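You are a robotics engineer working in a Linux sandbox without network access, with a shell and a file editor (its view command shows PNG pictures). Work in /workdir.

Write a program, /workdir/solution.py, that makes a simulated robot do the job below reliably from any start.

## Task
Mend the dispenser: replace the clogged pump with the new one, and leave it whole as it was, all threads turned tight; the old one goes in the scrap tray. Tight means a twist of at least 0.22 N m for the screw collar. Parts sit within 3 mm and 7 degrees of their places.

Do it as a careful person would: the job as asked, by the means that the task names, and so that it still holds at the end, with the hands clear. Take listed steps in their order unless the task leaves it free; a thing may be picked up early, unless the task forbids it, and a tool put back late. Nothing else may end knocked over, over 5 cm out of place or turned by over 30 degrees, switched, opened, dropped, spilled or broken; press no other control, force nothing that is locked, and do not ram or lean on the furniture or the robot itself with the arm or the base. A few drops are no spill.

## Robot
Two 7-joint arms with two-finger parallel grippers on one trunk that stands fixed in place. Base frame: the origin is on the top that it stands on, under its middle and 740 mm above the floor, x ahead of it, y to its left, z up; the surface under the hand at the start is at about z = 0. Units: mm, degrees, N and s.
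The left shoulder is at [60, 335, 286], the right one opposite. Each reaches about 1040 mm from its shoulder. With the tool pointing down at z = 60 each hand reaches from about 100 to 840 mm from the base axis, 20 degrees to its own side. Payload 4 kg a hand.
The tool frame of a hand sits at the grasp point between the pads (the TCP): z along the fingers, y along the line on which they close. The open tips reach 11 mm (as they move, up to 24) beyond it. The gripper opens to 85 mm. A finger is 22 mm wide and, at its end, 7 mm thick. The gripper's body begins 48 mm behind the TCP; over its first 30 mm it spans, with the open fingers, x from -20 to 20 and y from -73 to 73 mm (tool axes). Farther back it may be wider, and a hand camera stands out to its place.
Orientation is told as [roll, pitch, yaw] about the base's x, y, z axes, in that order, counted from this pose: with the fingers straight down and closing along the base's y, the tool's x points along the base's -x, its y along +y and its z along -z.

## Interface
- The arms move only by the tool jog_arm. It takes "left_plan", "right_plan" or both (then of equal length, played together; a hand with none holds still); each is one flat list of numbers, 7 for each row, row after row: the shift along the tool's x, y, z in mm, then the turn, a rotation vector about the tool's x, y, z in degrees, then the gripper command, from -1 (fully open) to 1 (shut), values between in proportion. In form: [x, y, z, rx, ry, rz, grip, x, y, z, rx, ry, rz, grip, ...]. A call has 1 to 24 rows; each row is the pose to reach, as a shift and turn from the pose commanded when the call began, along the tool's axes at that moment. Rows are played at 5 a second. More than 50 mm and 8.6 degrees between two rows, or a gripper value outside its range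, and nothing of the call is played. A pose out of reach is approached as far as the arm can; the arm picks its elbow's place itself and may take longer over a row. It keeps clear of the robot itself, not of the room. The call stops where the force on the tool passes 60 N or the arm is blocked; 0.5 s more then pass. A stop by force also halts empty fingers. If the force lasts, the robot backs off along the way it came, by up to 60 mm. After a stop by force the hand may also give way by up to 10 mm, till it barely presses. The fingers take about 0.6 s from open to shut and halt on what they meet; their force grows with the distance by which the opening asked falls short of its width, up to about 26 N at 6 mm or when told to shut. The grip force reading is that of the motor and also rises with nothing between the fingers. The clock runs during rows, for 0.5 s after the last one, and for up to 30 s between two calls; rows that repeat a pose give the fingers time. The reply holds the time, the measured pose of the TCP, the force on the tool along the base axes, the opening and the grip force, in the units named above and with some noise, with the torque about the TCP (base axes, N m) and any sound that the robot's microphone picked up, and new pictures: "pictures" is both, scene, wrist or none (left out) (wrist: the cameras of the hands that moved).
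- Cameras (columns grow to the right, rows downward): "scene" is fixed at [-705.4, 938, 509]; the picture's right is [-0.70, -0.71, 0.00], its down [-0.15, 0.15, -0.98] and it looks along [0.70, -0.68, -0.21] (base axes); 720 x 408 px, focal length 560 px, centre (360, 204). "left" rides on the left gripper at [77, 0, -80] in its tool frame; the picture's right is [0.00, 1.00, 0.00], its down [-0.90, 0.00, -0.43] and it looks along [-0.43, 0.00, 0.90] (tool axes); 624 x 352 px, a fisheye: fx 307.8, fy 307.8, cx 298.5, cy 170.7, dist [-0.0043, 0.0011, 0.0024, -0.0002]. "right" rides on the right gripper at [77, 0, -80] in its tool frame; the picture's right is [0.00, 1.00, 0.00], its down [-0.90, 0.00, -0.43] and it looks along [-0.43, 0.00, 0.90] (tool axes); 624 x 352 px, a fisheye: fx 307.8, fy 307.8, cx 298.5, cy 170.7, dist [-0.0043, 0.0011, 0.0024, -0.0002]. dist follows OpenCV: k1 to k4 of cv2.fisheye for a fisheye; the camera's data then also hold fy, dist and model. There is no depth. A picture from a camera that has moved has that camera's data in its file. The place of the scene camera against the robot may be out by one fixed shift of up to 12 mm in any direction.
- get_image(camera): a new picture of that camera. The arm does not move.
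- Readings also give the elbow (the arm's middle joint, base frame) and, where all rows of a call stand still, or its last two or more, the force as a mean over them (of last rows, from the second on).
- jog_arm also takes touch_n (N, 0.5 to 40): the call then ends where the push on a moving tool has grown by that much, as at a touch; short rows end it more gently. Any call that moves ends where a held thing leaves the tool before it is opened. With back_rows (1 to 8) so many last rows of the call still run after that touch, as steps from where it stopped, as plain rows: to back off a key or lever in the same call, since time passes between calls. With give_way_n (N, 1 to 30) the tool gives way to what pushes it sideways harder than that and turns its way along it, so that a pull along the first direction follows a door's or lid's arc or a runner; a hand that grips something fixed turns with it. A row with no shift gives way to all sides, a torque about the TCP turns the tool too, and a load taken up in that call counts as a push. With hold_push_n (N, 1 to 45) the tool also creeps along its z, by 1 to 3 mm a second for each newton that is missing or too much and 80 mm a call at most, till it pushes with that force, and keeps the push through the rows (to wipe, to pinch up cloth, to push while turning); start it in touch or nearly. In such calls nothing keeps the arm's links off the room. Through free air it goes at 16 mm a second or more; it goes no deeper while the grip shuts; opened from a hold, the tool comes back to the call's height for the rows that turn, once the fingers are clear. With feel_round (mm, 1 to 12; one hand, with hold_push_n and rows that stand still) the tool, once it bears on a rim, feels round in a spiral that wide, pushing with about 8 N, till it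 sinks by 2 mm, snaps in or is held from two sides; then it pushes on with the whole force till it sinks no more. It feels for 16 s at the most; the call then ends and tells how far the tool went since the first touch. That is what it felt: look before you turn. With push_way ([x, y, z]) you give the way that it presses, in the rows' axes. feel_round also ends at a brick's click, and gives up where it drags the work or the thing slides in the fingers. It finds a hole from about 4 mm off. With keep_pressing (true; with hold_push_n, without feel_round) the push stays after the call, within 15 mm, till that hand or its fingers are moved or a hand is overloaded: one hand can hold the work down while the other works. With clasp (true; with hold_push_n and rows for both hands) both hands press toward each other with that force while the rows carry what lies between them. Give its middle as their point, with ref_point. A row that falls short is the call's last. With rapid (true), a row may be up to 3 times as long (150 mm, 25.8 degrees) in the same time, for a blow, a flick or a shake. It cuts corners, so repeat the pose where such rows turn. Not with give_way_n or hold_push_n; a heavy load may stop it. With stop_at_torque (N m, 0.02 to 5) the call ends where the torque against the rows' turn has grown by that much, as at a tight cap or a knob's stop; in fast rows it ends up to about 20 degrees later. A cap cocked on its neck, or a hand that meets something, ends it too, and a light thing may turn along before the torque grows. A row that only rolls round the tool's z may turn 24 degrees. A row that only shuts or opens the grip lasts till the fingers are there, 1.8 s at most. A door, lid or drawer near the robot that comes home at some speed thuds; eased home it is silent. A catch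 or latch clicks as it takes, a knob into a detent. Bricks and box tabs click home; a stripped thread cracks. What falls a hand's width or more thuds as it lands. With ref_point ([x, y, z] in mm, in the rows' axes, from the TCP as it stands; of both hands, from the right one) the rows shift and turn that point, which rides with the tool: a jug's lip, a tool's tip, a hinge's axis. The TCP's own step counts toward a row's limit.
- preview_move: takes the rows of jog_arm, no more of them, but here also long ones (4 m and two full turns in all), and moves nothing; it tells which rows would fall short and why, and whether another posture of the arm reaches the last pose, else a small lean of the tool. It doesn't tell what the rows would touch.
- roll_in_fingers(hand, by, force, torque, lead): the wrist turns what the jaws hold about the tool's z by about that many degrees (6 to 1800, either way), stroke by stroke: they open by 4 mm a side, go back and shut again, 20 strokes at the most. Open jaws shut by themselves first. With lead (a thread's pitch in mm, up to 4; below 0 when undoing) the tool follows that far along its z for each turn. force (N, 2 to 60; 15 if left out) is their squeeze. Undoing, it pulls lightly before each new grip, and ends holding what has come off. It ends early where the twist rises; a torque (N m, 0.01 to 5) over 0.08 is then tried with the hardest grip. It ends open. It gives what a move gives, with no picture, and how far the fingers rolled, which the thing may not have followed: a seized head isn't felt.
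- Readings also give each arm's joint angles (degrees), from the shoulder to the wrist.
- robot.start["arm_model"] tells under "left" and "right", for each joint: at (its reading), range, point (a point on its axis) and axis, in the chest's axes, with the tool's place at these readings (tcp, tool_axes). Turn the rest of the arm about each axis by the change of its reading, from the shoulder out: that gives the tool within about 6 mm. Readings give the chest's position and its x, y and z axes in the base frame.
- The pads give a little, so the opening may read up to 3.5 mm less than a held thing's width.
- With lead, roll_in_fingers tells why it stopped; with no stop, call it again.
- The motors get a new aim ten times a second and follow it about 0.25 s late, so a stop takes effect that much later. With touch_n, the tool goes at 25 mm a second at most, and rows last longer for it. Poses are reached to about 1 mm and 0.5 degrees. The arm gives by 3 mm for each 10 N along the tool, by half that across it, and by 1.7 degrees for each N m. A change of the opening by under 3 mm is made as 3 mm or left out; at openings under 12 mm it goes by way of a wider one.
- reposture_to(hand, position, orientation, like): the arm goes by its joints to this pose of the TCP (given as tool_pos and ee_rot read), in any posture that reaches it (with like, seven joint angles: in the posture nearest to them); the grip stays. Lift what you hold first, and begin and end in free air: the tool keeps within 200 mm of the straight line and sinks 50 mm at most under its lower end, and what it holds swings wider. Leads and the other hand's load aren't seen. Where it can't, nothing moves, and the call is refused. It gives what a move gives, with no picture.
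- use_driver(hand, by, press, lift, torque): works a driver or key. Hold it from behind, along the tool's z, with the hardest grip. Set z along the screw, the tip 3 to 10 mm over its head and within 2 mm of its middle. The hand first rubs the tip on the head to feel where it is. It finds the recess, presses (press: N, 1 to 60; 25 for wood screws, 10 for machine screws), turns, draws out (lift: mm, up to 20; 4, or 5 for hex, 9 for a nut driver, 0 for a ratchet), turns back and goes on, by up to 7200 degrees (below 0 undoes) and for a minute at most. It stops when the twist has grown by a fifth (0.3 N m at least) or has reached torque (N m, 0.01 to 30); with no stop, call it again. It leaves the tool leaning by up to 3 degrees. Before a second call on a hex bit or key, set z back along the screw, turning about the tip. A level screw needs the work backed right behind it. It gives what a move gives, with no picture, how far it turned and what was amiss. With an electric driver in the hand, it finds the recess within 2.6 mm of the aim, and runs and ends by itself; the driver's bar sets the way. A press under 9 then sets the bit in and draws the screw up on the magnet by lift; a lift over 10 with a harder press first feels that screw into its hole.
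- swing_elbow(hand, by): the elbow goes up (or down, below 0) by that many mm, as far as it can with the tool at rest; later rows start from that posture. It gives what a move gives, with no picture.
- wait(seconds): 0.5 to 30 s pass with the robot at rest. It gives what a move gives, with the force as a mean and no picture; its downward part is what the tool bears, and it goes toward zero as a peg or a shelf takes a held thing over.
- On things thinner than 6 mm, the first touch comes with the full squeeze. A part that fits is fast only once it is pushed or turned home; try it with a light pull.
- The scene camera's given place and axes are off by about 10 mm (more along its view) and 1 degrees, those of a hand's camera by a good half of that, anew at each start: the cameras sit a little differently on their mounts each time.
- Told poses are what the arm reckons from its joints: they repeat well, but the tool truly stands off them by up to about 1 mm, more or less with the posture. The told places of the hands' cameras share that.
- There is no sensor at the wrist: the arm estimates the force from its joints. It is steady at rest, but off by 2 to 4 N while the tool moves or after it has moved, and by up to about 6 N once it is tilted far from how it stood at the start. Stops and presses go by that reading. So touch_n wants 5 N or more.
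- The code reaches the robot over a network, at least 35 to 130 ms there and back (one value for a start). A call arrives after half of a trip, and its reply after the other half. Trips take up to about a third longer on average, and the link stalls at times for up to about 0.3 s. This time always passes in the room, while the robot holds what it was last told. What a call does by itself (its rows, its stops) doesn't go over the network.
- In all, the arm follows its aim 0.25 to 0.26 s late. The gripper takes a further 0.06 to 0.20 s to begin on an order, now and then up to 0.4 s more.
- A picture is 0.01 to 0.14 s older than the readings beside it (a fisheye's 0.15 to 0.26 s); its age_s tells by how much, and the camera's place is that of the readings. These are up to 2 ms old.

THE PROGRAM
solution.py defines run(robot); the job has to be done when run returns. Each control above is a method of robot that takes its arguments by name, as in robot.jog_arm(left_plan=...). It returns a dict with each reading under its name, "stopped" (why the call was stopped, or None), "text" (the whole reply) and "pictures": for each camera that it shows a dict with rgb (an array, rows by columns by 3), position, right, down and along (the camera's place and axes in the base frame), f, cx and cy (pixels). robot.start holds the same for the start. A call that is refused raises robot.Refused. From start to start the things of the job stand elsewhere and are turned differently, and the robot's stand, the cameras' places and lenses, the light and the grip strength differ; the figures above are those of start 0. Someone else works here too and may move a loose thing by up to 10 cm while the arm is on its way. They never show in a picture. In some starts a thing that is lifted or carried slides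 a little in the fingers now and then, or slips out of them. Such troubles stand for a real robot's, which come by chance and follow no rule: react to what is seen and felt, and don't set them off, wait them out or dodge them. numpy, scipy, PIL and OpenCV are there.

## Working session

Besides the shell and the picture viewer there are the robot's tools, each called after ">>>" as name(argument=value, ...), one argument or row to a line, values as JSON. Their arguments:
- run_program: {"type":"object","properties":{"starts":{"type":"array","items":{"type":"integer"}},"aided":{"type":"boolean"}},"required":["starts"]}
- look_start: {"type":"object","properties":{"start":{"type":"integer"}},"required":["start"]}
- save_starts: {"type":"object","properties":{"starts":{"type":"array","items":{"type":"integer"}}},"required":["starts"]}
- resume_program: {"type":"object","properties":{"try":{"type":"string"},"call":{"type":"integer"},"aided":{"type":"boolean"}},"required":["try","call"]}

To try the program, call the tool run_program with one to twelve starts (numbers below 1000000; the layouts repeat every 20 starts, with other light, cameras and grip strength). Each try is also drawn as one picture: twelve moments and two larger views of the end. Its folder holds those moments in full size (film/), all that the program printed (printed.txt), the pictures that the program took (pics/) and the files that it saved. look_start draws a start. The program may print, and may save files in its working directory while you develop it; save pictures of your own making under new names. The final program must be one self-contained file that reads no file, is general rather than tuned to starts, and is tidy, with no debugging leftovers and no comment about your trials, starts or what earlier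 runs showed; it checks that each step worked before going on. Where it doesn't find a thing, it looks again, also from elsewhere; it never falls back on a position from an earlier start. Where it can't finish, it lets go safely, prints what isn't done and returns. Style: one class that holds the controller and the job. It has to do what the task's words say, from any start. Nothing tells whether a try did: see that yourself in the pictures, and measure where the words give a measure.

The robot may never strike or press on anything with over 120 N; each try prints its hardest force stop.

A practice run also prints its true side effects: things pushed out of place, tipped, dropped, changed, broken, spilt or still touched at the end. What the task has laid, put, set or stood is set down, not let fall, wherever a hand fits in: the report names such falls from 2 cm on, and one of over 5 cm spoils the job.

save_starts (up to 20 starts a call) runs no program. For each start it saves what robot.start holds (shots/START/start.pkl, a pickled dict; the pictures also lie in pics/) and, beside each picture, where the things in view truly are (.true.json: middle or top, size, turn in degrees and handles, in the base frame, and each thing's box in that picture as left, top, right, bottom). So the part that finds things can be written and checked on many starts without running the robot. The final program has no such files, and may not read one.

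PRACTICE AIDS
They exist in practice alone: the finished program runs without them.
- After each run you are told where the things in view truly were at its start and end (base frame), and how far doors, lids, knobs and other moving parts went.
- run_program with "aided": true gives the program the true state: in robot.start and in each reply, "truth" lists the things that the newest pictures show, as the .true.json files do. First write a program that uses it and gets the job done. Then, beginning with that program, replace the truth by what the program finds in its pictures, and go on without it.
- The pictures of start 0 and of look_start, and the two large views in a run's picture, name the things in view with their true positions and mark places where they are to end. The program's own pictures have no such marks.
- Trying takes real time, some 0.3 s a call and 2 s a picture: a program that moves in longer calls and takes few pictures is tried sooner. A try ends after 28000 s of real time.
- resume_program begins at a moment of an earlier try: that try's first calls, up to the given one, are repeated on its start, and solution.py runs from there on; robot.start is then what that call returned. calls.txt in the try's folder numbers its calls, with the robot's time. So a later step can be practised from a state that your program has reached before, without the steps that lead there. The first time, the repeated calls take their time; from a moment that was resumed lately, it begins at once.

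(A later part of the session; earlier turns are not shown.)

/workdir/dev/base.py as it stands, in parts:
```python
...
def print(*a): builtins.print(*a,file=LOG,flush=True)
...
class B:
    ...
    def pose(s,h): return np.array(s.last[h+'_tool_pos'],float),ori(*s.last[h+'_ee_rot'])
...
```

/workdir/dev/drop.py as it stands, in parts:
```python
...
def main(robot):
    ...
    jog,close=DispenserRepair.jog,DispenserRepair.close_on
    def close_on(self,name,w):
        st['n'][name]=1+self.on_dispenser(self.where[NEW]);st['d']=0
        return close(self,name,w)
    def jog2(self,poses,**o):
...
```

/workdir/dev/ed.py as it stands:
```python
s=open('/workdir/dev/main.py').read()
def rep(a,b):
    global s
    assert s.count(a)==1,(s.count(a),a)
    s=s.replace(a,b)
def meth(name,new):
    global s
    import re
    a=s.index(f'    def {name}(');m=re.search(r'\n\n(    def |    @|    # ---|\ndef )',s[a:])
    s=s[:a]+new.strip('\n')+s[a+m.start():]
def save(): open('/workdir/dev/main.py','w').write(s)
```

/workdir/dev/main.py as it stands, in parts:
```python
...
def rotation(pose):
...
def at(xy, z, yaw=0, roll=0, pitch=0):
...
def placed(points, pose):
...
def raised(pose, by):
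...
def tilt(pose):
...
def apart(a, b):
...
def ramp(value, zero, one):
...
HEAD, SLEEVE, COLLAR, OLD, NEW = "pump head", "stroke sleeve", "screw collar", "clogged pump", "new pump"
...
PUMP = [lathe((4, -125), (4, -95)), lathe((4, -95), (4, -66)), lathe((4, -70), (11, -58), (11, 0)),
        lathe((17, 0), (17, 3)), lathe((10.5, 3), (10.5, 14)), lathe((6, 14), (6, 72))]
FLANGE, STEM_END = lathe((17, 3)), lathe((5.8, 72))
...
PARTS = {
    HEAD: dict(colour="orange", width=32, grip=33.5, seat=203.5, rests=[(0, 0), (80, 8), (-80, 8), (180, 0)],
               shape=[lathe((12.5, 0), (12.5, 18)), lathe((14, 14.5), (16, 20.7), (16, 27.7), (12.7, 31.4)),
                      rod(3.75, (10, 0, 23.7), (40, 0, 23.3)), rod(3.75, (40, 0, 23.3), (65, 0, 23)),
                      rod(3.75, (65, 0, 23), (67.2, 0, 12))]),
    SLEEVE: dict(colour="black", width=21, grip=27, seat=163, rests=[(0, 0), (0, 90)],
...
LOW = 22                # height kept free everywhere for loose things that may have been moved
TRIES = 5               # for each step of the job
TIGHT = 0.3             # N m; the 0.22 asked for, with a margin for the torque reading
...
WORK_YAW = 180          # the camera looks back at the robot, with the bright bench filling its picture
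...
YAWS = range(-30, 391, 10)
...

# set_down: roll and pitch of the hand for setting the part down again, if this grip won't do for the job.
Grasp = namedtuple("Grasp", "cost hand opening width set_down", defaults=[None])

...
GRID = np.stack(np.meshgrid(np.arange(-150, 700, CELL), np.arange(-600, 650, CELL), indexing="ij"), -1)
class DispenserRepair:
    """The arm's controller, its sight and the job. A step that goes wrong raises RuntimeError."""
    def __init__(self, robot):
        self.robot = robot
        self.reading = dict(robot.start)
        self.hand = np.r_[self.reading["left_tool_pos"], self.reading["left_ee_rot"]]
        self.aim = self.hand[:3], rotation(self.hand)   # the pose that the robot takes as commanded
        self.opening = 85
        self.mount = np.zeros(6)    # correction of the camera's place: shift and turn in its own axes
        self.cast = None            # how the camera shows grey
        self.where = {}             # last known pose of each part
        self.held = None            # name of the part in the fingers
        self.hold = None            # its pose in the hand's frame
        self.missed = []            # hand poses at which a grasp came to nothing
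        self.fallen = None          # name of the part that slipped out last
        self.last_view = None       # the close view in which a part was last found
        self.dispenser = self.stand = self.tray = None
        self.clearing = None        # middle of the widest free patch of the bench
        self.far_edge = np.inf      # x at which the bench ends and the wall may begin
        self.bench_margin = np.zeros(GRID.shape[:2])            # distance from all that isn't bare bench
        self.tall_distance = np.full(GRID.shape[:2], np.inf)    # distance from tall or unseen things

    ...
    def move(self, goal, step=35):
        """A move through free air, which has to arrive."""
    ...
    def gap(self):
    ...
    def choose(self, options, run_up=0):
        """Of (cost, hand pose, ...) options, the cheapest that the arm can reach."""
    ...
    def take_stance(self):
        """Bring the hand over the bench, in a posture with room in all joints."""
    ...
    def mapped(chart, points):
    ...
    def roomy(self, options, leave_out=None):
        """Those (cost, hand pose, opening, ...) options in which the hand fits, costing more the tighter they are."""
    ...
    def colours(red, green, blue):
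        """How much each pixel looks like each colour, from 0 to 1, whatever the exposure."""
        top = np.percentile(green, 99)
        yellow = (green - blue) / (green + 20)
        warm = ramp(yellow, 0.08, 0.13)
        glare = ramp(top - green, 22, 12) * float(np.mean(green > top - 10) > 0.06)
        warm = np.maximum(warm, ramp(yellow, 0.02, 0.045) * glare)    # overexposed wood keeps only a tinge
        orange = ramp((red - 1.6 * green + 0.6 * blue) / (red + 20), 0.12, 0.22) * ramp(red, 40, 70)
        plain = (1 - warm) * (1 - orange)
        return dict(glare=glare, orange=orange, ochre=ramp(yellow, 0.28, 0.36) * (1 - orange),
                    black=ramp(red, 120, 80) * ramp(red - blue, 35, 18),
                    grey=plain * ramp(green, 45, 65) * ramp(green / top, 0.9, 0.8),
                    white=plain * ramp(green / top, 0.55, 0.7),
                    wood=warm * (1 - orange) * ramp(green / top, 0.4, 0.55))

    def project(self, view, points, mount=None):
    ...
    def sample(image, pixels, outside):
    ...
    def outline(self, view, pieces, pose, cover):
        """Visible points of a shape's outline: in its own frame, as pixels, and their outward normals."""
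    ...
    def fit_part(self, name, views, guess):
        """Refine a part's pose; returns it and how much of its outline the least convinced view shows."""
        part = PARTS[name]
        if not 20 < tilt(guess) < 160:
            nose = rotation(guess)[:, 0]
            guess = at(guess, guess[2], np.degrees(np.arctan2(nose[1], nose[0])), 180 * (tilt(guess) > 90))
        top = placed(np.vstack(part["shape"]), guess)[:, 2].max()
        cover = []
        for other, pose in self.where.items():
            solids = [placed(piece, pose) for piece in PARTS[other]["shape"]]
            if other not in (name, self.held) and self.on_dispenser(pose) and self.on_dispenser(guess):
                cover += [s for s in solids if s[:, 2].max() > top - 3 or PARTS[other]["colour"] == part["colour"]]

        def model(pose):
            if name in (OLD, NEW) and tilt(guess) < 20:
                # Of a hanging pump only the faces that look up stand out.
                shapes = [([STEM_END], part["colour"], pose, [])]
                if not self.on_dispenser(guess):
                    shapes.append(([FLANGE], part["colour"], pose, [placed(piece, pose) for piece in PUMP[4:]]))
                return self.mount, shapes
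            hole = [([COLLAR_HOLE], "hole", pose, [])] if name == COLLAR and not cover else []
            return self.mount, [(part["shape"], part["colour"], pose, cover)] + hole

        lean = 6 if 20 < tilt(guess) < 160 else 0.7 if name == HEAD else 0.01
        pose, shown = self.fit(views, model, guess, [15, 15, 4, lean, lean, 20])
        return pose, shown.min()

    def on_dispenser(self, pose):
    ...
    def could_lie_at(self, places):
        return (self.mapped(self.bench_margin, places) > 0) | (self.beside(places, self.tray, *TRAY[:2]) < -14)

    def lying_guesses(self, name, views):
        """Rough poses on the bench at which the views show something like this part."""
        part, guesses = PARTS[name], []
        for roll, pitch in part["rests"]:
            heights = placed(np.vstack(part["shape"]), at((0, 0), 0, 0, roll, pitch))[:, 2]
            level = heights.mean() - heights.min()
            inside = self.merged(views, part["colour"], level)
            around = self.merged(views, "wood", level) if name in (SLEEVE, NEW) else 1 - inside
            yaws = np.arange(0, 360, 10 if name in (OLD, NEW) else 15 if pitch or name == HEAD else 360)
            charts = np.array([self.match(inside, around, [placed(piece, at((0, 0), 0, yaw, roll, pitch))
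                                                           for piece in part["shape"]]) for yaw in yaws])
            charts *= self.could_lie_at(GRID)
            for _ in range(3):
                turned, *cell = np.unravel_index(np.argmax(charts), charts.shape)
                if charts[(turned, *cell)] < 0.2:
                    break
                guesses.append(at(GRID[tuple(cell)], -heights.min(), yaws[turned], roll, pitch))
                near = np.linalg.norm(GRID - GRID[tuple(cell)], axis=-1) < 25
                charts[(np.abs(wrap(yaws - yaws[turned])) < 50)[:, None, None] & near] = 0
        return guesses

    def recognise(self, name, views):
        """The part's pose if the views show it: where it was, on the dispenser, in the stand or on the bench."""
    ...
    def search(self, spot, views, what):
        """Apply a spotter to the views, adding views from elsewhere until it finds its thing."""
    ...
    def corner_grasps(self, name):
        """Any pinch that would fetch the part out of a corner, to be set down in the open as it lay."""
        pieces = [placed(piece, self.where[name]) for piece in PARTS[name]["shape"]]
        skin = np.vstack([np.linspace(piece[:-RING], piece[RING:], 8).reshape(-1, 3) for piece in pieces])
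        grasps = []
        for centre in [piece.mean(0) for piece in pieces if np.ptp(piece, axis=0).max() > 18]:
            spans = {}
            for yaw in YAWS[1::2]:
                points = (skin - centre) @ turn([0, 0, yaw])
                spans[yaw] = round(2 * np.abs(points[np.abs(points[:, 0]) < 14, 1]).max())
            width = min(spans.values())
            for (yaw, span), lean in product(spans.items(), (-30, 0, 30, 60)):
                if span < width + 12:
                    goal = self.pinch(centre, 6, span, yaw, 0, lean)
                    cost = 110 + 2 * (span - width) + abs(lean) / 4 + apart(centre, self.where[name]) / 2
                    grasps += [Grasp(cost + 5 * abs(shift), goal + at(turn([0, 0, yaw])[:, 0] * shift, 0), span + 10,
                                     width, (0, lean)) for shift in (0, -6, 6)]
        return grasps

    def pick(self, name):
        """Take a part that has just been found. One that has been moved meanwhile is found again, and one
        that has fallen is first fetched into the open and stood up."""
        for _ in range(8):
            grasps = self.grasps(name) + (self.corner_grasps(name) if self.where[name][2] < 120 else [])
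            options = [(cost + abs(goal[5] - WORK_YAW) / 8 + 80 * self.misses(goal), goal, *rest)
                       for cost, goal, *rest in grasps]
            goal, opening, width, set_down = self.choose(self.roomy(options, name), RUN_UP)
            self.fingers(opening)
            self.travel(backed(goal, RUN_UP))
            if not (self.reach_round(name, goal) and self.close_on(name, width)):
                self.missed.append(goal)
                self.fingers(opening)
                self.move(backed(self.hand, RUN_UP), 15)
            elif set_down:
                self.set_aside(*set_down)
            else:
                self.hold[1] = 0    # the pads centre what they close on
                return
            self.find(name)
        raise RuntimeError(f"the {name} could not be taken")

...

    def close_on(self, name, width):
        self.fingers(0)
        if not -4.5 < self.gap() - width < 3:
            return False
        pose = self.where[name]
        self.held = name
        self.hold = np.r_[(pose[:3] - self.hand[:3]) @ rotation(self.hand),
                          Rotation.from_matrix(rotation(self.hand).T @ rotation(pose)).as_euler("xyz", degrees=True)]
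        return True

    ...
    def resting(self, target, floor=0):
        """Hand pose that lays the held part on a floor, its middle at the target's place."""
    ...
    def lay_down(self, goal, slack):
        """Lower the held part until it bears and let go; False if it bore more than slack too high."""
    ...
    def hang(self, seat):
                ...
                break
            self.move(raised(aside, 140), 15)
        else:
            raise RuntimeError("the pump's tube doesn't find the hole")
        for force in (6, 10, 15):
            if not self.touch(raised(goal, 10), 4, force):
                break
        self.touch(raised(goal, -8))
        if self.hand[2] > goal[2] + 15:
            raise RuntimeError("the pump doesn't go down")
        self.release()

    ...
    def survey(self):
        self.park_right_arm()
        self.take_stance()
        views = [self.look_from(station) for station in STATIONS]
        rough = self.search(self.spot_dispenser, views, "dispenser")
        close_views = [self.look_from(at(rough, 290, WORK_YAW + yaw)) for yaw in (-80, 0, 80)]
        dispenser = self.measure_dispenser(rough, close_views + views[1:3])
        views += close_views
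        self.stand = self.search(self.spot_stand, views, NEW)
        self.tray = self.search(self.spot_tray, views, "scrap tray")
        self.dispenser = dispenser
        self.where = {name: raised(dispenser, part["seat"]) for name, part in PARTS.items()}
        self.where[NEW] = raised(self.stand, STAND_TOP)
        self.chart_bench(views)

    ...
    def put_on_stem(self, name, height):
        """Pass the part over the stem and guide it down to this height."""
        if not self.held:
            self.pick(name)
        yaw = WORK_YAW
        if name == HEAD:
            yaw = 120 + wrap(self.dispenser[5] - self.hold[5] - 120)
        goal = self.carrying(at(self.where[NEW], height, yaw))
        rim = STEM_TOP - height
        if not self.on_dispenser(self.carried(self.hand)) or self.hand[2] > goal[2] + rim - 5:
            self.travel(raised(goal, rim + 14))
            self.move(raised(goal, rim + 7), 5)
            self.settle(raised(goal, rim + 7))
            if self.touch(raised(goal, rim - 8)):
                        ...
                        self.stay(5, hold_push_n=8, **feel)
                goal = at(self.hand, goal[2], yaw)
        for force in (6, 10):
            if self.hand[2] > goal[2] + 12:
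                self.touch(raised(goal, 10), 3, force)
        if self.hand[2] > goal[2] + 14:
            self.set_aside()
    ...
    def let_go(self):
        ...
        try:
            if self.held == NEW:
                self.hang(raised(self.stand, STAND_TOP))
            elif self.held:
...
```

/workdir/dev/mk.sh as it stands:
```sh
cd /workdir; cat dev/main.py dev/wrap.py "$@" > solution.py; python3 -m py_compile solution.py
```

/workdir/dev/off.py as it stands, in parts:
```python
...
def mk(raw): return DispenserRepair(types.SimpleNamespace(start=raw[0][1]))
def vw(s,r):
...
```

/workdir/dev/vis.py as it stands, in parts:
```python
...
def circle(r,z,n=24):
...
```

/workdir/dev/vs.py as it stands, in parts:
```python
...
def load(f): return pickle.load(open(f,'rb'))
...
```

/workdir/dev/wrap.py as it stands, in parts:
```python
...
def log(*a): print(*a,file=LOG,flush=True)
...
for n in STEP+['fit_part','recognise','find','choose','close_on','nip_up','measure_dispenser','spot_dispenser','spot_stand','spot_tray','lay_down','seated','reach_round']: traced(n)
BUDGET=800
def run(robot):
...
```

```bash
cd /workdir && cat > dev/t15.py <<'E'
exec(open('dev/off.py').read())
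ims=[]
for f in ['019_start23/v037','022_start46/v032','023_start32/v063','023_start32/v077']:
    d='runs/'+f.split('/')[0]
    st=load(sorted(glob.glob(d+'/state???.pkl'))[0]);r=load('runs/'+f+'.pkl');s=mk([r]);vars(s).update(st);v=vw(s,r)
    ims.append(np.hstack([v['rgb'],np.uint8(np.dstack([v['orange'],v['wood']*.5,v['black']])*255)]))
    print(f,[(x['name'],x['centre']) for x in r[2] if 'sleeve' in x['name']],s.cast)
from PIL import Image
Image.fromarray(np.vstack(ims)).save('/tmp/a.png')
E
python3 dev/t15.py; grep -A12 "pic v037" runs/019_start23/log.txt | sed -E 's/array//g; s/  */ /g'| cut -c1-170
```

```text
019_start23/v037 [('stroke sleeve', [389.0, 239.0, 10.0])] [1.1 1.  0.9]
022_start46/v032 [('stroke sleeve', [345.0, 240.0, 10.0])] [1.1 1.  1. ]
023_start32/v063 [('stroke sleeve', [375.0, -25.0, 13.0])] [1.1 1.  1. ]
023_start32/v077 [('stroke sleeve', [375.0, -25.0, 13.0])] [1.1 1.  1. ]
 #334 pic v037 [('new pump', [154.0, 106.0, 122.0], -124.0, 0), ('stroke sleeve', [389.0, 239.0, 10.0], 3.0, 0), ('pump head', [319.0, 165.0, 16.0], -91.0, 0), ('screw co
 - fit_part ['stroke sleeve', ([389.8, 239. , 0.1, -0. , -0.5, -75.1])] -> (([389. , 239.7, -2.8, -0. , -0.5, -74.3]), np.float64(1.0)) cpu 0.0
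 - recognise ['stroke sleeve'] -> [389. 239.7 -2.8 -0. -0.5 -74.3] cpu 0.0
 #335 preview every row is in reach
 - choose [] -> (([389. , 239.7, 66.8, 0. , 0. , 180. ]),) cpu 0.0
 #336 564.0 jog_a [389.0, 240.0, 67.2] [0.0, -0.1, 179.9] F [0.9, 0.5, -0.7] Tz 0.2 gap 60.7 0.1 q [-14, 35, -40, 123, 40, 35, -55] 
 #338 pic v038 [('new pump', [154.0, 106.0, 122.0], -124.0, 0), ('stroke sleeve', [389.0, 239.0, 10.0], 3.0, 0), ('pump head', [319.0, 165.0, 16.0], -91.0, 0), ('screw co
 - fit_part ['stroke sleeve', ([389. , 239.7, -2.8, -0. , -0.5, -74.3])] -> (([388.4, 239.5, -1.1, -0. , -0.5, -73.7]), np.float64(0.75)) cpu 0.0
 - fit_part ['stroke sleeve', ([154. , 105.4, 163. , 0. , 0. , 180. ])] -> (([154. , 105.4, 163. , 0. , 0. , 180. ]), np.float64(0.0)) cpu 0.0
 - fit_part ['stroke sleeve', ([154. , 105.4, 182.3, 0. , 0. , 180. ])] -> (([154. , 105.4, 182.3, 0. , 0. , 180. ]), np.float64(0.0)) cpu 0.0
 - fit_part ['stroke sleeve', ([154. , 105.4, 201.7, 0. , 0. , 180. ])] -> (([154. , 105.4, 201.7, 0. , 0. , 180. ]), np.float64(0.0)) cpu 0.0
 - fit_part ['stroke sleeve', ([154. , 105.4, 221. , 0. , 0. , 180. ])] -> (([154. , 105.4, 221. , 0. , 0. , 180. ]), np.float64(0.0)) cpu 0.0
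 - fit_part ['stroke sleeve', ([387.5, 240. , -0. , 0. , 0. , 0. ])] -> (([388.6, 239.6, -0.7, 0. , 0. , 1.7]), np.float64(0.8055555555555556)) cpu 0.0
```

View /tmp/a.png

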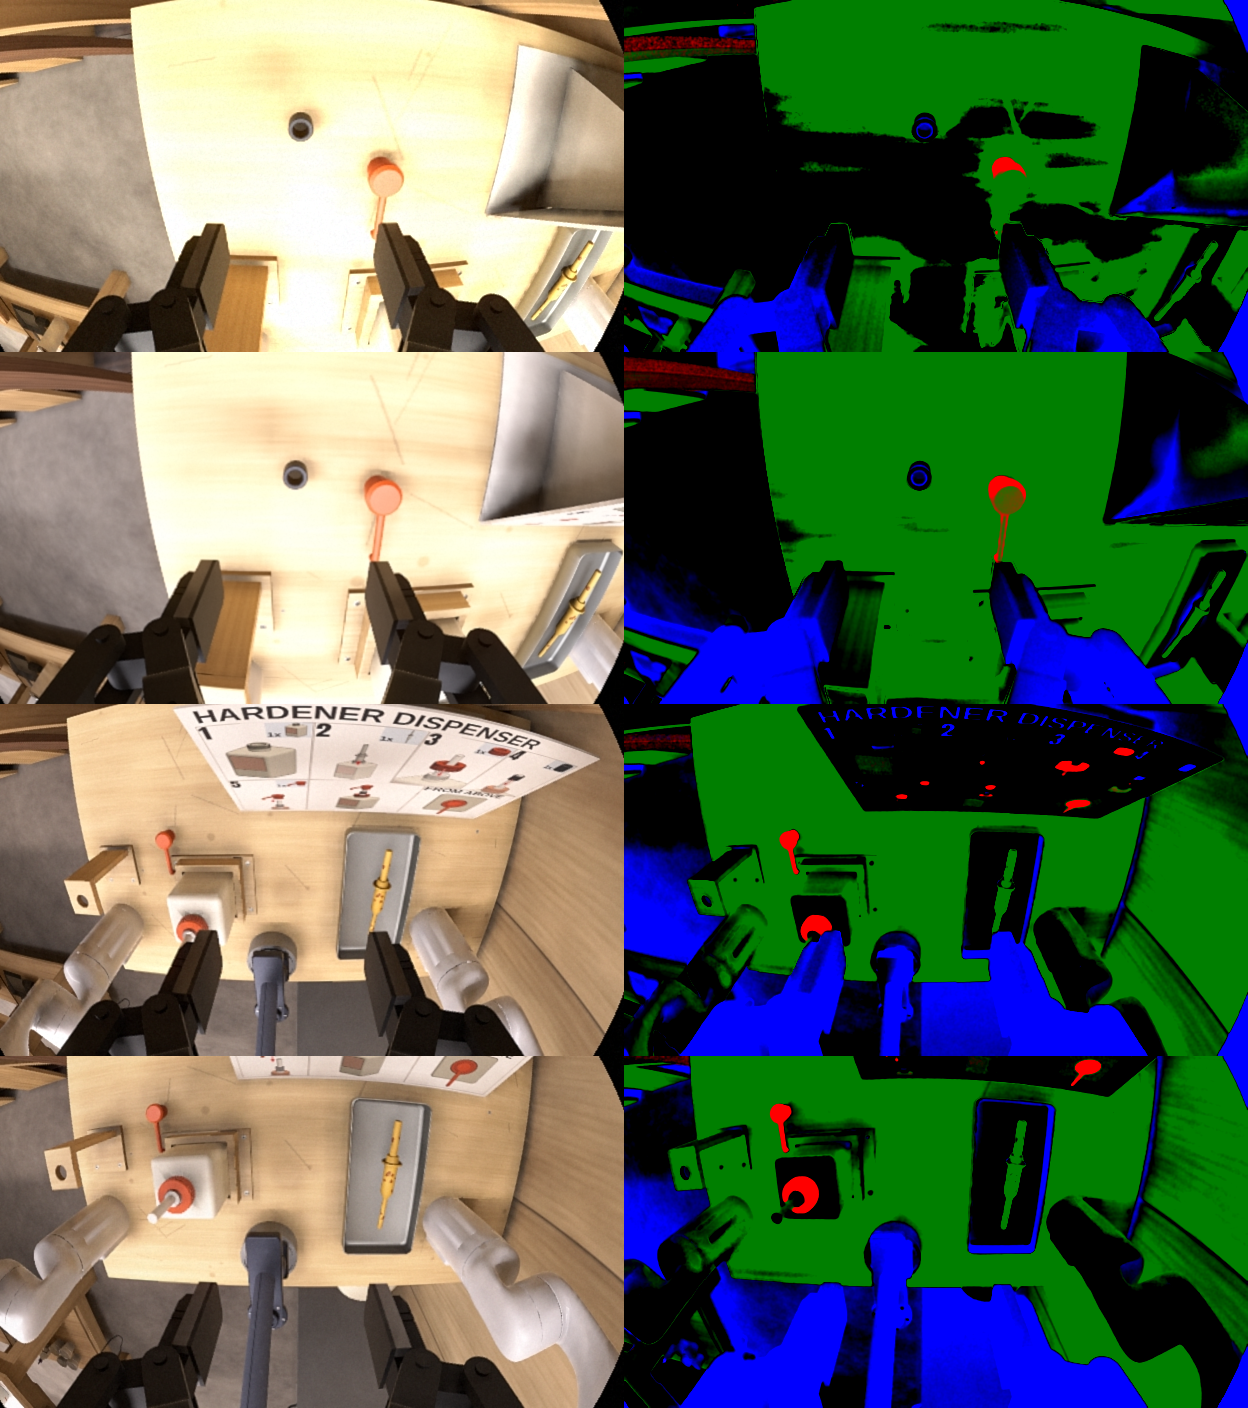

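```bash
cd /workdir && nproc; cat > dev/t16.py <<'E'
# would a part that was moved be recognised? every view in which a part was truly found on the bench is tried with a wrong prior
exec(open('dev/off.py').read())
import re,collections
from multiprocessing import Pool
cv2.setNumThreads(1)
def one(d):
    out=[]
    try:
        L=open(d+'/log.txt').read().split('\n')
        st=load(sorted(glob.glob(d+'/state???.pkl'))[0])
    except Exception: return out
    r0=load(d+'/v001.pkl');s=mk([r0]);vars(s).update(st)
    cur=None;seen=collections.Counter()
    for l in L:
        m=re.search(r'pic (v\d+)',l)
        if m: cur=m.group(1)
        m=re.match(r" - recognise \['(.*?)'\] -> \[(.*?)\]",l)
        if not m: continue
        name=m.group(1);pose=np.array(m.group(2).split(),float)
        if pose[2]>120 or name==OLD or seen[name]>=4: continue
        r=load(f'{d}/{cur}.pkl');part=PARTS[name]
        T=[x for x in r[2] or [] if x['name']==name]
        P=np.vstack(part['shape']);mid=(P.min(0)+P.max(0))/2
        if not T or np.linalg.norm(placed(mid,pose)-T[0]['centre'])>25: continue
        seen[name]+=1
        v=vw(s,r);s.where={name:pose+[70,60,0,0,0,40]}
        best=[0]
        match=DispenserRepair.match
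        def spy(a,b,c):
            ch=match(a,b,c);best[0]=max(best[0],float(ch[np.linalg.norm(GRID-pose[:2],axis=-1)<8].max()));return ch
        s.match=spy
        p=s.recognise(name,[v])
        ok=p is not None and np.linalg.norm(placed(mid,p)-T[0]['centre'])<15
        out.append((name,ok,best[0],d[5:]+'/'+cur))
    return out
R=sum(Pool(4).map(one,sorted(glob.glob('runs/019*')+glob.glob('runs/02[23]*')),1),[])
for n in PARTS:
    v=sorted((round(b,2),f) for m,ok,b,f in R if m==n)
    if v: print(n,len(v),'missed',[f for m,ok,b,f in R if m==n and not ok],'\n   scores',np.percentile([x[0] for x in v],[0,5,20,50]).round(2).tolist(),v[:5])
E
time OMP_NUM_THREADS=1 timeout 560 python3 dev/t16.py
python3 - <<'E'
import sys;sys.path.insert(0,'/workdir/dev')
from vs import *
for f,pts in [('019_start23/v037',[(300,116),(292,130),(301,131),(386,182),(384,162),(379,215),(340,150),(300,108)]),('022_start46/v032',[(295,112),(287,124),(384,148),(381,129),(379,185),(340,150)])]:
    r=load('/workdir/runs/'+f+'.pkl');print([r[0]['rgb'][y,x].tolist() for x,y in pts])
E
```

```text
2
pump head 70 missed ['019_start23/v044'] 
   scores [0.18, 0.69, 0.8, 0.88] [(0.18, '019_start23/v044'), (0.54, '022_start42/v041'), (0.6, '023_start33/v049'), (0.68, '023_start41/v010'), (0.7, '019_start23/v045')]
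stroke sleeve 60 missed ['019_start23/v037', '023_start40/v045'] 
   scores [0.14, 0.26, 0.53, 0.72] [(0.14, '019_start23/v037'), (0.21, '022_start46/v032'), (0.25, '022_start42/v034'), (0.26, '023_start40/v044'), (0.31, '023_start40/v045')]
screw collar 76 missed [] 
   scores [0.31, 0.53, 0.78, 0.8] [(0.31, '019_start23/v025'), (0.33, '022_start46/v023'), (0.4, '019_start23/v023'), (0.49, '019_start23/v028'), (0.54, '023_start37/v025')]
new pump 4 missed [] 
   scores [0.67, 0.67, 0.68, 0.7] [(0.67, '023_start41/v026'), (0.69, '023_start41/v023'), (0.7, '023_start41/v024'), (0.71, '023_start41/v027')]
[[95, 71, 48], [100, 86, 79], [55, 34, 12], [255, 208, 156], [176, 75, 34], [255, 220, 166], [255, 255, 236], [255, 225, 165]]
[[84, 65, 47], [86, 73, 71], [255, 182, 147], [222, 98, 47], [255, 176, 132], [254, 253, 216]]
real	2m46.441s
user	5m17.426s
sys	0m1.390s
```

```bash
cd /workdir && cat > dev/t17.py <<'E'
exec(open('dev/off.py').read())
import re,collections,ast
G=collections.defaultdict(list)
for d in sorted(glob.glob('runs/019*')+glob.glob('runs/02[023-9]*')):
    try: L=open(d+'/log.txt').read().split('\n')
    except Exception: continue
    fits=[];T={}
    for i,l in enumerate(L):
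        m=re.search(r'pic (v\d+) (.*)',l)
        if m: cur=m.group(1);fits=[];T={t[0]:t[1] for t in ast.literal_eval(m.group(2) or '[]')}
        m=re.match(r" - fit_part .* -> \(array\(\[(.*?)\]\), np.float64\((.*?)\)",l)
        if m: fits.append((np.array(m.group(1).split(','),float),float(m.group(2))))
        m=re.match(r" - recognise \['(.*?)'\] -> \[(.*?)\]",l)
        if not m or not T: continue
        name=m.group(1);pose=np.array(m.group(2).split(),float)
        sc=max(f[1] for f in fits if np.abs(f[0]-pose).max()<.2)
        P=np.vstack(PARTS[name]['shape']);c=placed((P.min(0)+P.max(0))/2,pose)
        ok=name in T and bool(np.linalg.norm(c-T[name])<25)
        G[name,'disp' if pose[2]>120 else 'bench','2nd' if L[i+1].startswith(' - find') else '1st',ok].append((round(sc,2),d[5:]+'/'+cur))
for k in sorted(G):
    v=sorted(G[k]);print(*k,len(v),np.percentile([x[0] for x in v],[0,5,50,100]).round(2).tolist(),v[:2] if k[3] else v[-2:])
E
python3 dev/t17.py
```

```text
clogged pump bench 1st True 45 [0.92, 0.92, 0.94, 0.96] [(0.92, '020_start34/v020'), (0.92, '020_start36/v018')]
clogged pump bench 2nd True 45 [0.89, 0.91, 0.94, 0.95] [(0.89, '020_start34/v021'), (0.91, '020_start36/v019')]
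clogged pump disp 1st True 45 [0.59, 0.6, 0.65, 0.71] [(0.59, '022_start45/v016'), (0.59, '023_start37/v016')]
clogged pump disp 2nd True 44 [0.51, 0.53, 0.63, 0.69] [(0.51, '022_start44/v015'), (0.52, '022_start24/v015')]
new pump bench 1st True 4 [0.92, 0.92, 0.92, 0.95] [(0.92, '023_start41/v023'), (0.92, '023_start41/v026')]
new pump bench 2nd True 4 [0.87, 0.87, 0.9, 0.93] [(0.87, '023_start41/v024'), (0.9, '023_start41/v027')]
new pump disp 1st True 192 [0.83, 0.88, 0.96, 1.0] [(0.83, '020_start39/v044'), (0.84, '023_start41/v071')]
new pump disp 2nd True 192 [0.61, 0.73, 0.89, 1.0] [(0.61, '019_start22/v031'), (0.63, '019_start29/v022')]
pump head bench 1st False 5 [0.6, 0.6, 0.61, 0.62] [(0.61, '020_start33/v090'), (0.62, '020_start33/v070')]
pump head bench 1st True 113 [0.83, 0.9, 0.99, 1.0] [(0.83, '023_start37/v068'), (0.83, '023_start39/v050')]
pump head bench 2nd True 111 [0.81, 0.9, 0.98, 1.0] [(0.81, '020_start41/v057'), (0.83, '019_start25/v040')]
pump head disp 1st True 81 [0.84, 0.87, 0.95, 1.0] [(0.84, '019_start22/v047'), (0.85, '023_start41/v086')]
pump head disp 2nd True 81 [0.82, 0.84, 0.94, 1.0] [(0.82, '019_start22/v009'), (0.83, '022_start31/v009')]
screw collar bench 1st True 62 [0.75, 0.8, 0.85, 0.95] [(0.75, '019_start23/v025'), (0.78, '019_start23/v023')]
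screw collar bench 2nd True 57 [0.75, 0.76, 0.84, 0.89] [(0.75, '020_start37/v029'), (0.76, '019_start23/v026')]
screw collar disp 1st True 117 [0.96, 0.98, 1.0, 1.0] [(0.96, '019_start29/v028'), (0.97, '019_start22/v012')]
screw collar disp 2nd True 117 [0.97, 0.98, 0.99, 1.0] [(0.97, '019_start22/v013'), (0.97, '019_start26/v013')]
stroke sleeve bench 1st False 11 [0.56, 0.57, 0.73, 0.81] [(0.81, '023_start32/v063'), (0.81, '023_start32/v075')]
stroke sleeve bench 1st True 101 [0.79, 0.91, 1.0, 1.0] [(0.79, '023_start40/v044'), (0.82, '020_start32/v041')]
stroke sleeve bench 2nd False 1 [0.56, 0.56, 0.56, 0.56] [(0.56, '023_start32/v034')]
stroke sleeve bench 2nd True 94 [0.67, 0.8, 0.94, 1.0] [(0.67, '023_start40/v045'), (0.69, '022_start31/v035')]
stroke sleeve disp 1st False 7 [0.53, 0.54, 0.62, 0.68] [(0.67, '023_start32/v027'), (0.68, '023_start32/v021')]
stroke sleeve disp 1st True 74 [0.87, 0.91, 0.95, 1.0] [(0.87, '022_start43/v010'), (0.88, '020_start33/v010')]
stroke sleeve disp 2nd False 1 [0.51, 0.51, 0.51, 0.51] [(0.51, '023_start32/v078')]
stroke sleeve disp 2nd True 74 [0.86, 0.89, 0.94, 0.99] [(0.86, '019_start22/v011'), (0.88, '023_start39/v013')]
```

```bash
cd /workdir && cat > dev/t18.py <<'E'
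exec(open('dev/off.py').read())
from PIL import Image
ims=[]
for f,name in [('022_start44/v014',OLD),('022_start44/v015',OLD),('022_start24/v015',OLD),('019_start22/v030',NEW),('019_start22/v031',NEW),('019_start29/v022',NEW)]:
    d='runs/'+f.split('/')[0]
    st=load(sorted(glob.glob(d+'/state???.pkl'))[0]);r=load('runs/'+f+'.pkl');s=mk([r]);vars(s).update(st);v=vw(s,r)
    s.where={};p,sh=s.fit_part(name,[v],raised(s.dispenser,149));print(f,p,sh,[x['centre'] for x in r[2] if x['name']==name])
    c=np.int32(s.project(v,raised(s.dispenser,185)[:3]))
    im=cv2.resize(v['rgb'][c[1]-65:c[1]+65,c[0]-50:c[0]+50],None,fx=4,fy=4,interpolation=cv2.INTER_CUBIC)
    for u in s.outline(v,[STEM_END],p,[])[1]: cv2.circle(im,tuple(np.int32((u-c+[50,65]+.5)*4).tolist()),1,(0,255,0),-1)
    for u in s.outline(v,[FLANGE],p,[placed(q,p) for q in PUMP[4:]])[1]: cv2.circle(im,tuple(np.int32((u-c+[50,65]+.5)*4).tolist()),1,(0,0,255),-1)
    ims.append(im)
Image.fromarray(np.vstack([np.hstack(ims[:3]),np.hstack(ims[3:])])).save('/tmp/a.png')
E
python3 dev/t18.py
```

```text
022_start44/v014 [154.2 107.8 152.    0.   -0.  178.9] 0.6472331682840983 [[154.0, 106.0, 123.0]]
022_start44/v015 [154.8 104.9 150.7  -0.   -0.  180.4] 0.6318353712558746 [[154.0, 106.0, 123.0]]
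022_start24/v015 [154.8 103.  151.1  -0.   -0.  176.7] 0.6934825073588978 [[153.0, 105.0, 123.0]]
019_start22/v030 [155.7 107.5 154.9   0.   -0.  177. ] 0.9101637493480336 [[154.0, 105.0, 122.0]]
019_start22/v031 [151.9 104.7 146.5   0.    0.  184.7] 1.0 [[154.0, 105.0, 122.0]]
019_start29/v022 [156.  105.4 150.2   0.   -0.  179.3] 0.9090909090909091 [[155.0, 105.0, 123.0]]
```

View /tmp/a.png

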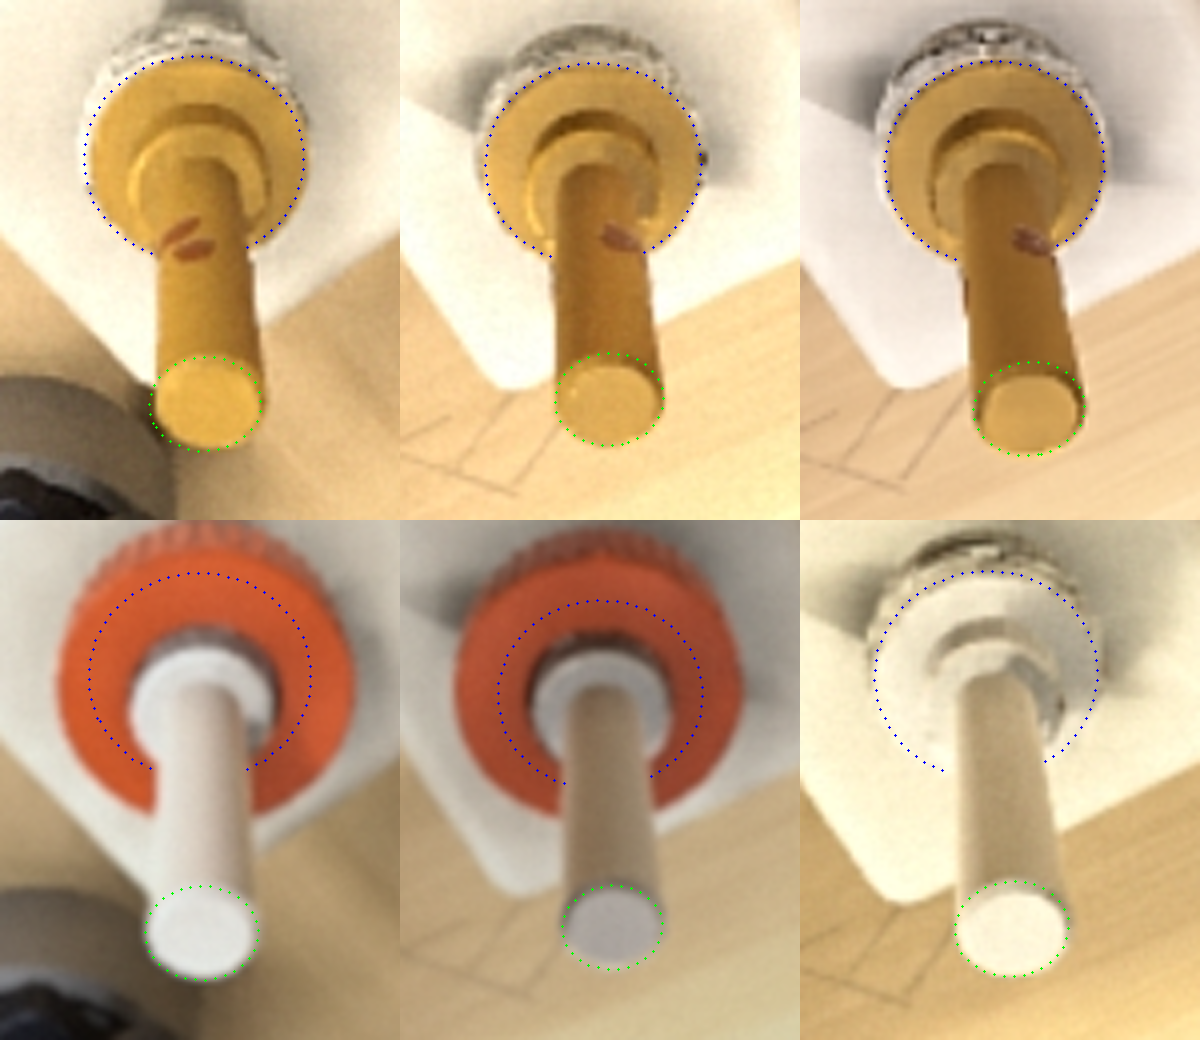

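```bash
cd /workdir && python3 - <<'E'
exec(open('dev/ed.py').read())
# colours
rep('''        glare = ramp(top - green, 22, 12) * float(np.mean(green > top - 10) > 0.06)
''','''        overexposed = float(np.mean(green > top - 10) > 0.06)
        glare, gain = ramp(top - green, 22, 12) * overexposed, 1 + 0.4 * overexposed
''')
rep("black=ramp(red, 120, 80) * ramp(red - blue, 35, 18),","black=ramp(red / gain, 120, 80) * ramp((red - blue) / gain, 38, 20),")
rep("if charts[(turned, *cell)] < 0.2:","if charts[(turned, *cell)] < 0.12:")
# fit_part
rep('''            nose = rotation(guess)[:, 0]
            guess = at(guess, guess[2], np.degrees(np.arctan2(nose[1], nose[0])), 180 * (tilt(guess) > 90))
        top = placed(np.vstack(part["shape"]), guess)[:, 2].max()
''','''            nose = rotation(guess)[:, 0]
            guess = at(guess, guess[2], np.degrees(np.arctan2(nose[1], nose[0])), 180 * (tilt(guess) > 90))
            if name == SLEEVE:      # its two ends are alike
                guess = at(guess, placed(points, guess)[:, 2].min())
        top = placed(points, guess)[:, 2].max()
''')
rep('''        part = PARTS[name]
        if not 20 < tilt(guess) < 160:''','''        part = PARTS[name]
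        points = np.vstack(part["shape"])
        if not 20 < tilt(guess) < 160:''')
rep('''                # Of a hanging pump only the faces that look up stand out.
''','''                # Of a hanging pump only the faces that look up stand out, and a white one not on the white can.
''')
rep("                if not self.on_dispenser(guess):\n","                if name == OLD or not self.on_dispenser(guess):\n")
rep('''        return pose, shown.min()
''','''        if name == SLEEVE:          # a pump's boss has its outline, but not its colour
            inside = self.project(views[-1], placed(points * [0.8, 0.8, 1], pose))
            shown *= self.sample(views[-1]["black"], inside, 0).mean() > 0.05
        return pose, shown.min()
''')
rep("return (self.mapped(self.bench_margin, places) > 0) |","return (self.mapped(self.bench_margin, places) > 3) |")
# makeshift grips
rep('''# set_down: roll and pitch of the hand for setting the part down again, if this grip won't do for the job.
Grasp = namedtuple("Grasp", "cost hand opening width set_down", defaults=[None])''',
'''# set_down: roll and pitch of the hand for setting the part down again, if this grip won't do for the job;
# play: by how much the closed fingers may fall short of the width.
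Grasp = namedtuple("Grasp", "cost hand opening width set_down play", defaults=[None, 4.5])''')
rep("                                     width, (0, lean)) for shift in (0, -6, 6)]","                                     span, (0, lean), max(4.5, span / 2)) for shift in (0, -6, 6)]")
rep('''            goal, opening, width, set_down = self.choose''','''            goal, opening, width, self.set_down, play = self.choose''')
rep("self.close_on(name, width)):","self.close_on(name, width, play)):")
rep('''            elif set_down:
                self.set_aside(*set_down)''','''            elif self.set_down:
                self.set_aside()''')
rep("def close_on(self, name, width):","def close_on(self, name, width, play):")
rep("if not -4.5 < self.gap() - width < 3:","if not -play < self.gap() - width < 3:")
rep('''        self.missed = []  ''','''        self.set_down = None        # as in Grasp, for the present grip
        self.missed = []  ''')
meth('set_aside','''
    def set_aside(self):
        """Set the held part down near the middle of the widest free patch of the bench."""
        spots = GRID[::6, ::6].reshape(-1, 2)
        spots = spots[self.mapped(self.bench_margin, spots) > 45]
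        costs = np.abs(apart(spots.T, self.clearing) - 45) + 0.1 * apart(spots.T, self.dispenser)
        yaws = YAWS[::2] if self.set_down else (WORK_YAW, WORK_YAW + 90)
        goals = [self.resting(at((0, 0), 0, yaw, *self.set_down or ())) for yaw in yaws]
        load = placed(np.vstack(PARTS[self.held]["shape"]), self.hold)
        taken = [pose for name, pose in self.where.items() if name != self.held]
        for slack in (9, 9, 30):
            free = [k for k in np.argsort(costs) if all(apart(spots[k], other) > 75 for other in taken)][:100]
            options = [(costs[k] + abs(goal[5] - WORK_YAW) / 6, goal + at(spots[k], 0), self.gap() + 18)
                       for k in free for goal in goals]
            on_bench = [option for option in options if self.mapped(self.bench_margin, placed(load, option[1])).all()]
            goal, _ = self.choose(self.roomy(on_bench))
            if self.lay_down(goal, slack):
                return
            taken.append(goal)
        raise RuntimeError(f"there is no free spot for the {self.held}")
''')
rep('''                    self.take_stance()
                return step(*arguments)''','''                    self.take_stance()
                if self.held and self.set_down:
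                    self.set_aside()
                return step(*arguments)''')
rep("            if self.held == NEW:\n                self.hang","            if self.held == NEW and not self.set_down:\n                self.hang")
rep("TRIES = 5 ","TRIES = 8 ")
# pump that slid in the fingers
rep('''        if self.hand[2] > goal[2] + 15:
            raise RuntimeError("the pump doesn't go down")''','''        if self.hand[2] > goal[2] + 40:     # one that has slid in the fingers bears early
            raise RuntimeError("the pump doesn't go down")''')
# turning the head on the stem
rep('''                goal = at(self.hand, goal[2], yaw)
        for force in (6, 10):''','''                goal = at(self.hand, goal[2], yaw)
        else:
            self.move(at(self.hand, self.hand[2] + 1, yaw))
        for force in (6, 10):''')
save()
E
sed -i 's/def close_on(self,name,w):/def close_on(self,name,*w):/; s/return close(self,name,w)/return close(self,name,*w)/' dev/drop.py; sed -i 's/BUDGET=800/BUDGET=1000/' dev/wrap.py
cat > dev/t19.py <<'E'
# replay every find (pairs of views) offline with the present code
exec(open('dev/off.py').read())
import re,collections
from multiprocessing import Pool
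cv2.setNumThreads(1)
names=sys.argv[1].split(',')
def one(d):
    out=[]
    try:
        L=open(d+'/log.txt').read().split('\n');st=load(sorted(glob.glob(d+'/state???.pkl'))[0])
    except Exception: return out
    s=mk([load(d+'/v001.pkl')]);vars(s).update(st);pics=[]
    for l in L:
        m=re.match(r"== .* call (\d+)",l)
        if m and int(m.group(1))>0: s.where=load(f'{d}/state{m.group(1)}.pkl')['where']
        m=re.search(r'pic (v\d+)',l)
        if m: pics.append(m.group(1))
        m=re.match(r" - find \['(.*?)'\] -> \[(.*?)\]",l)
        if not m or not any(n in m.group(1) for n in names): continue
        name=m.group(1);pose=np.array(m.group(2).split(),float)
        rs=[load(f'{d}/{p}.pkl') for p in pics[-2:]];V=[vw(s,r) for r in rs]
        p,sh=s.fit_part(name,V,pose);T=[x for x in rs[1][2] or [] if x['name']==name]
        P=np.vstack(PARTS[name]['shape']);e=placed((P.min(0)+P.max(0))/2,p)-(T[0]['centre'] if T else 0)
        out.append(((name,bool(pose[2]>120),bool(np.linalg.norm(e)<25)),round(float(sh),2),e,d[5:]+'/'+pics[-1]))
    return out
G=collections.defaultdict(list)
for k,*r in sum(Pool(2).map(one,sorted(glob.glob('runs/019*')+glob.glob('runs/02[23]*')),1),[]): G[k].append(r)
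for k in sorted(G):
    v=sorted(G[k],key=lambda r:r[0]);E=np.array([r[1] for r in v]);print(k,len(v),np.percentile([r[0] for r in v],[0,5,50,100]).round(2).tolist(),E.mean(0),E.std(0),[(r[0],r[2]) for r in v[:3]])
E
OMP_NUM_THREADS=1 timeout 500 python3 dev/t19.py clogged,sleeve
```

```text
('clogged pump', False, True) 34 [0.92, 0.92, 0.93, 0.95] [ 0.3  0.2 -1.5] [1.  1.  1.1] [(0.92, '019_start27/v017'), (0.92, '022_start42/v019'), (0.92, '022_start47/v017')]
('clogged pump', True, True) 33 [0.7, 0.72, 0.83, 0.89] [ 0.2  0.  -1.4] [0.7 0.7 0.4] [(0.7, '019_start25/v015'), (0.71, '022_start46/v015'), (0.72, '023_start40/v017')]
('stroke sleeve', False, False) 3 [0.59, 0.62, 0.94, 1.0] [133.5 111.9   4.2] [361.8 183.6   4.7] [(0.59, '023_start32/v034'), (0.94, '023_start35/v075'), (1.0, '023_start35/v059')]
('stroke sleeve', False, True) 46 [0.57, 0.8, 0.96, 1.0] [-0.6 -0.1 -1.9] [1.  0.7 1. ] [(0.57, '022_start31/v035'), (0.64, '023_start40/v045'), (0.79, '019_start20/v033')]
('stroke sleeve', True, False) 1 [0.0, 0.0, 0.0, 0.0] [-216.4  127.1  162.3] [0. 0. 0.] [(0.0, '023_start32/v078')]
('stroke sleeve', True, True) 56 [0.86, 0.88, 0.94, 0.99] [-0.1  0.  -0.3] [0.7 0.7 0.5] [(0.86, '019_start28/v036'), (0.87, '019_start24/v011'), (0.87, '022_start43/v011')]
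```

```bash
cd /workdir && cat > dev/t18.py <<'E'
exec(open('dev/off.py').read())
from PIL import Image
ims=[];name=SLEEVE
for d,fs in [('022_start31',['v034','v035']),('023_start40',['v044','v045']),('023_start35',['v058','v059'])]:
    d='runs/'+d
    st=load(sorted(glob.glob(d+'/state???.pkl'))[0]);rs=[load(f'{d}/{f}.pkl') for f in fs];s=mk(rs);vars(s).update(st);V=[vw(s,r) for r in rs]
    T=[(x['centre'],x['tilt']) for r in rs for x in r[2] if x['name']==name]
    s.where={};p,sh=s.fit_part(name,V,at(T[-1][0],0));print(d,p,sh,T,[s.fit_part(name,[v],p)[1] for v in V])
    col=[]
    for v in V:
        c=np.int32(s.project(v,raised(p,10)[:3])).clip(50,[574,302])
        im=cv2.resize(v['rgb'][c[1]-50:c[1]+50,c[0]-50:c[0]+50],None,fx=4,fy=4,interpolation=cv2.INTER_CUBIC)
        for u in s.outline(v,PARTS[name]['shape'],p,[])[1]: cv2.circle(im,tuple(np.int32((u-c+[50,50]+.5)*4).tolist()),1,(0,255,0),-1)
        col.append(im)
    ims.append(np.vstack(col))
Image.fromarray(np.hstack(ims)).save('/tmp/a.png')
E
python3 dev/t18.py
```

```text
runs/022_start31 [353.  328.5  -2.5   0.    0.    1.5] 0.6857142857142857 [([354.0, 327.0, 10.0], 0), ([354.0, 327.0, 10.0], 0)] [np.float64(1.0), np.float64(0.9489714945516279)]
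runs/023_start40 [380.8  32.9  -1.3  -0.    0.   -2.1] 0.6396293463530364 [([381.0, 33.0, 11.0], 90), ([381.0, 33.0, 11.0], 90)] [np.float64(0.8421052631578947), np.float64(0.6200387036358869)]Traceback (most recent call last):
  File "/workdir/dev/t18.py", line 8, in <module>
    s.where={};p,sh=s.fit_part(name,V,at(T[-1][0],0));print(d,p,sh,T,[s.fit_part(name,[v],p)[1] for v in V])
                                         ~^^^^
IndexError: list index out of range
```

View /tmp/a.png

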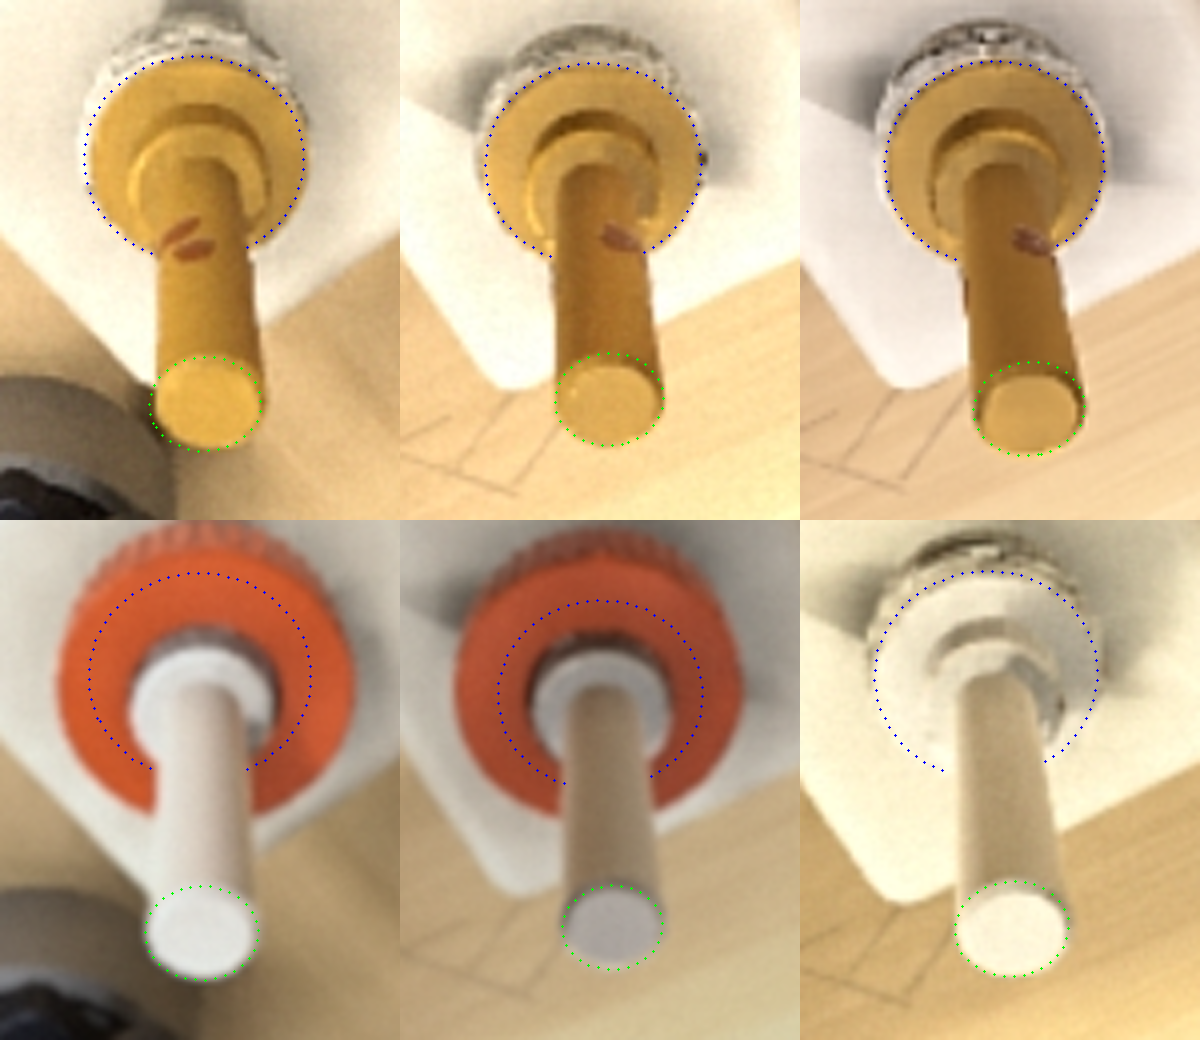

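```bash
cd /workdir && sh dev/mk.sh dev/drop.py
```

```text
(no output)
```

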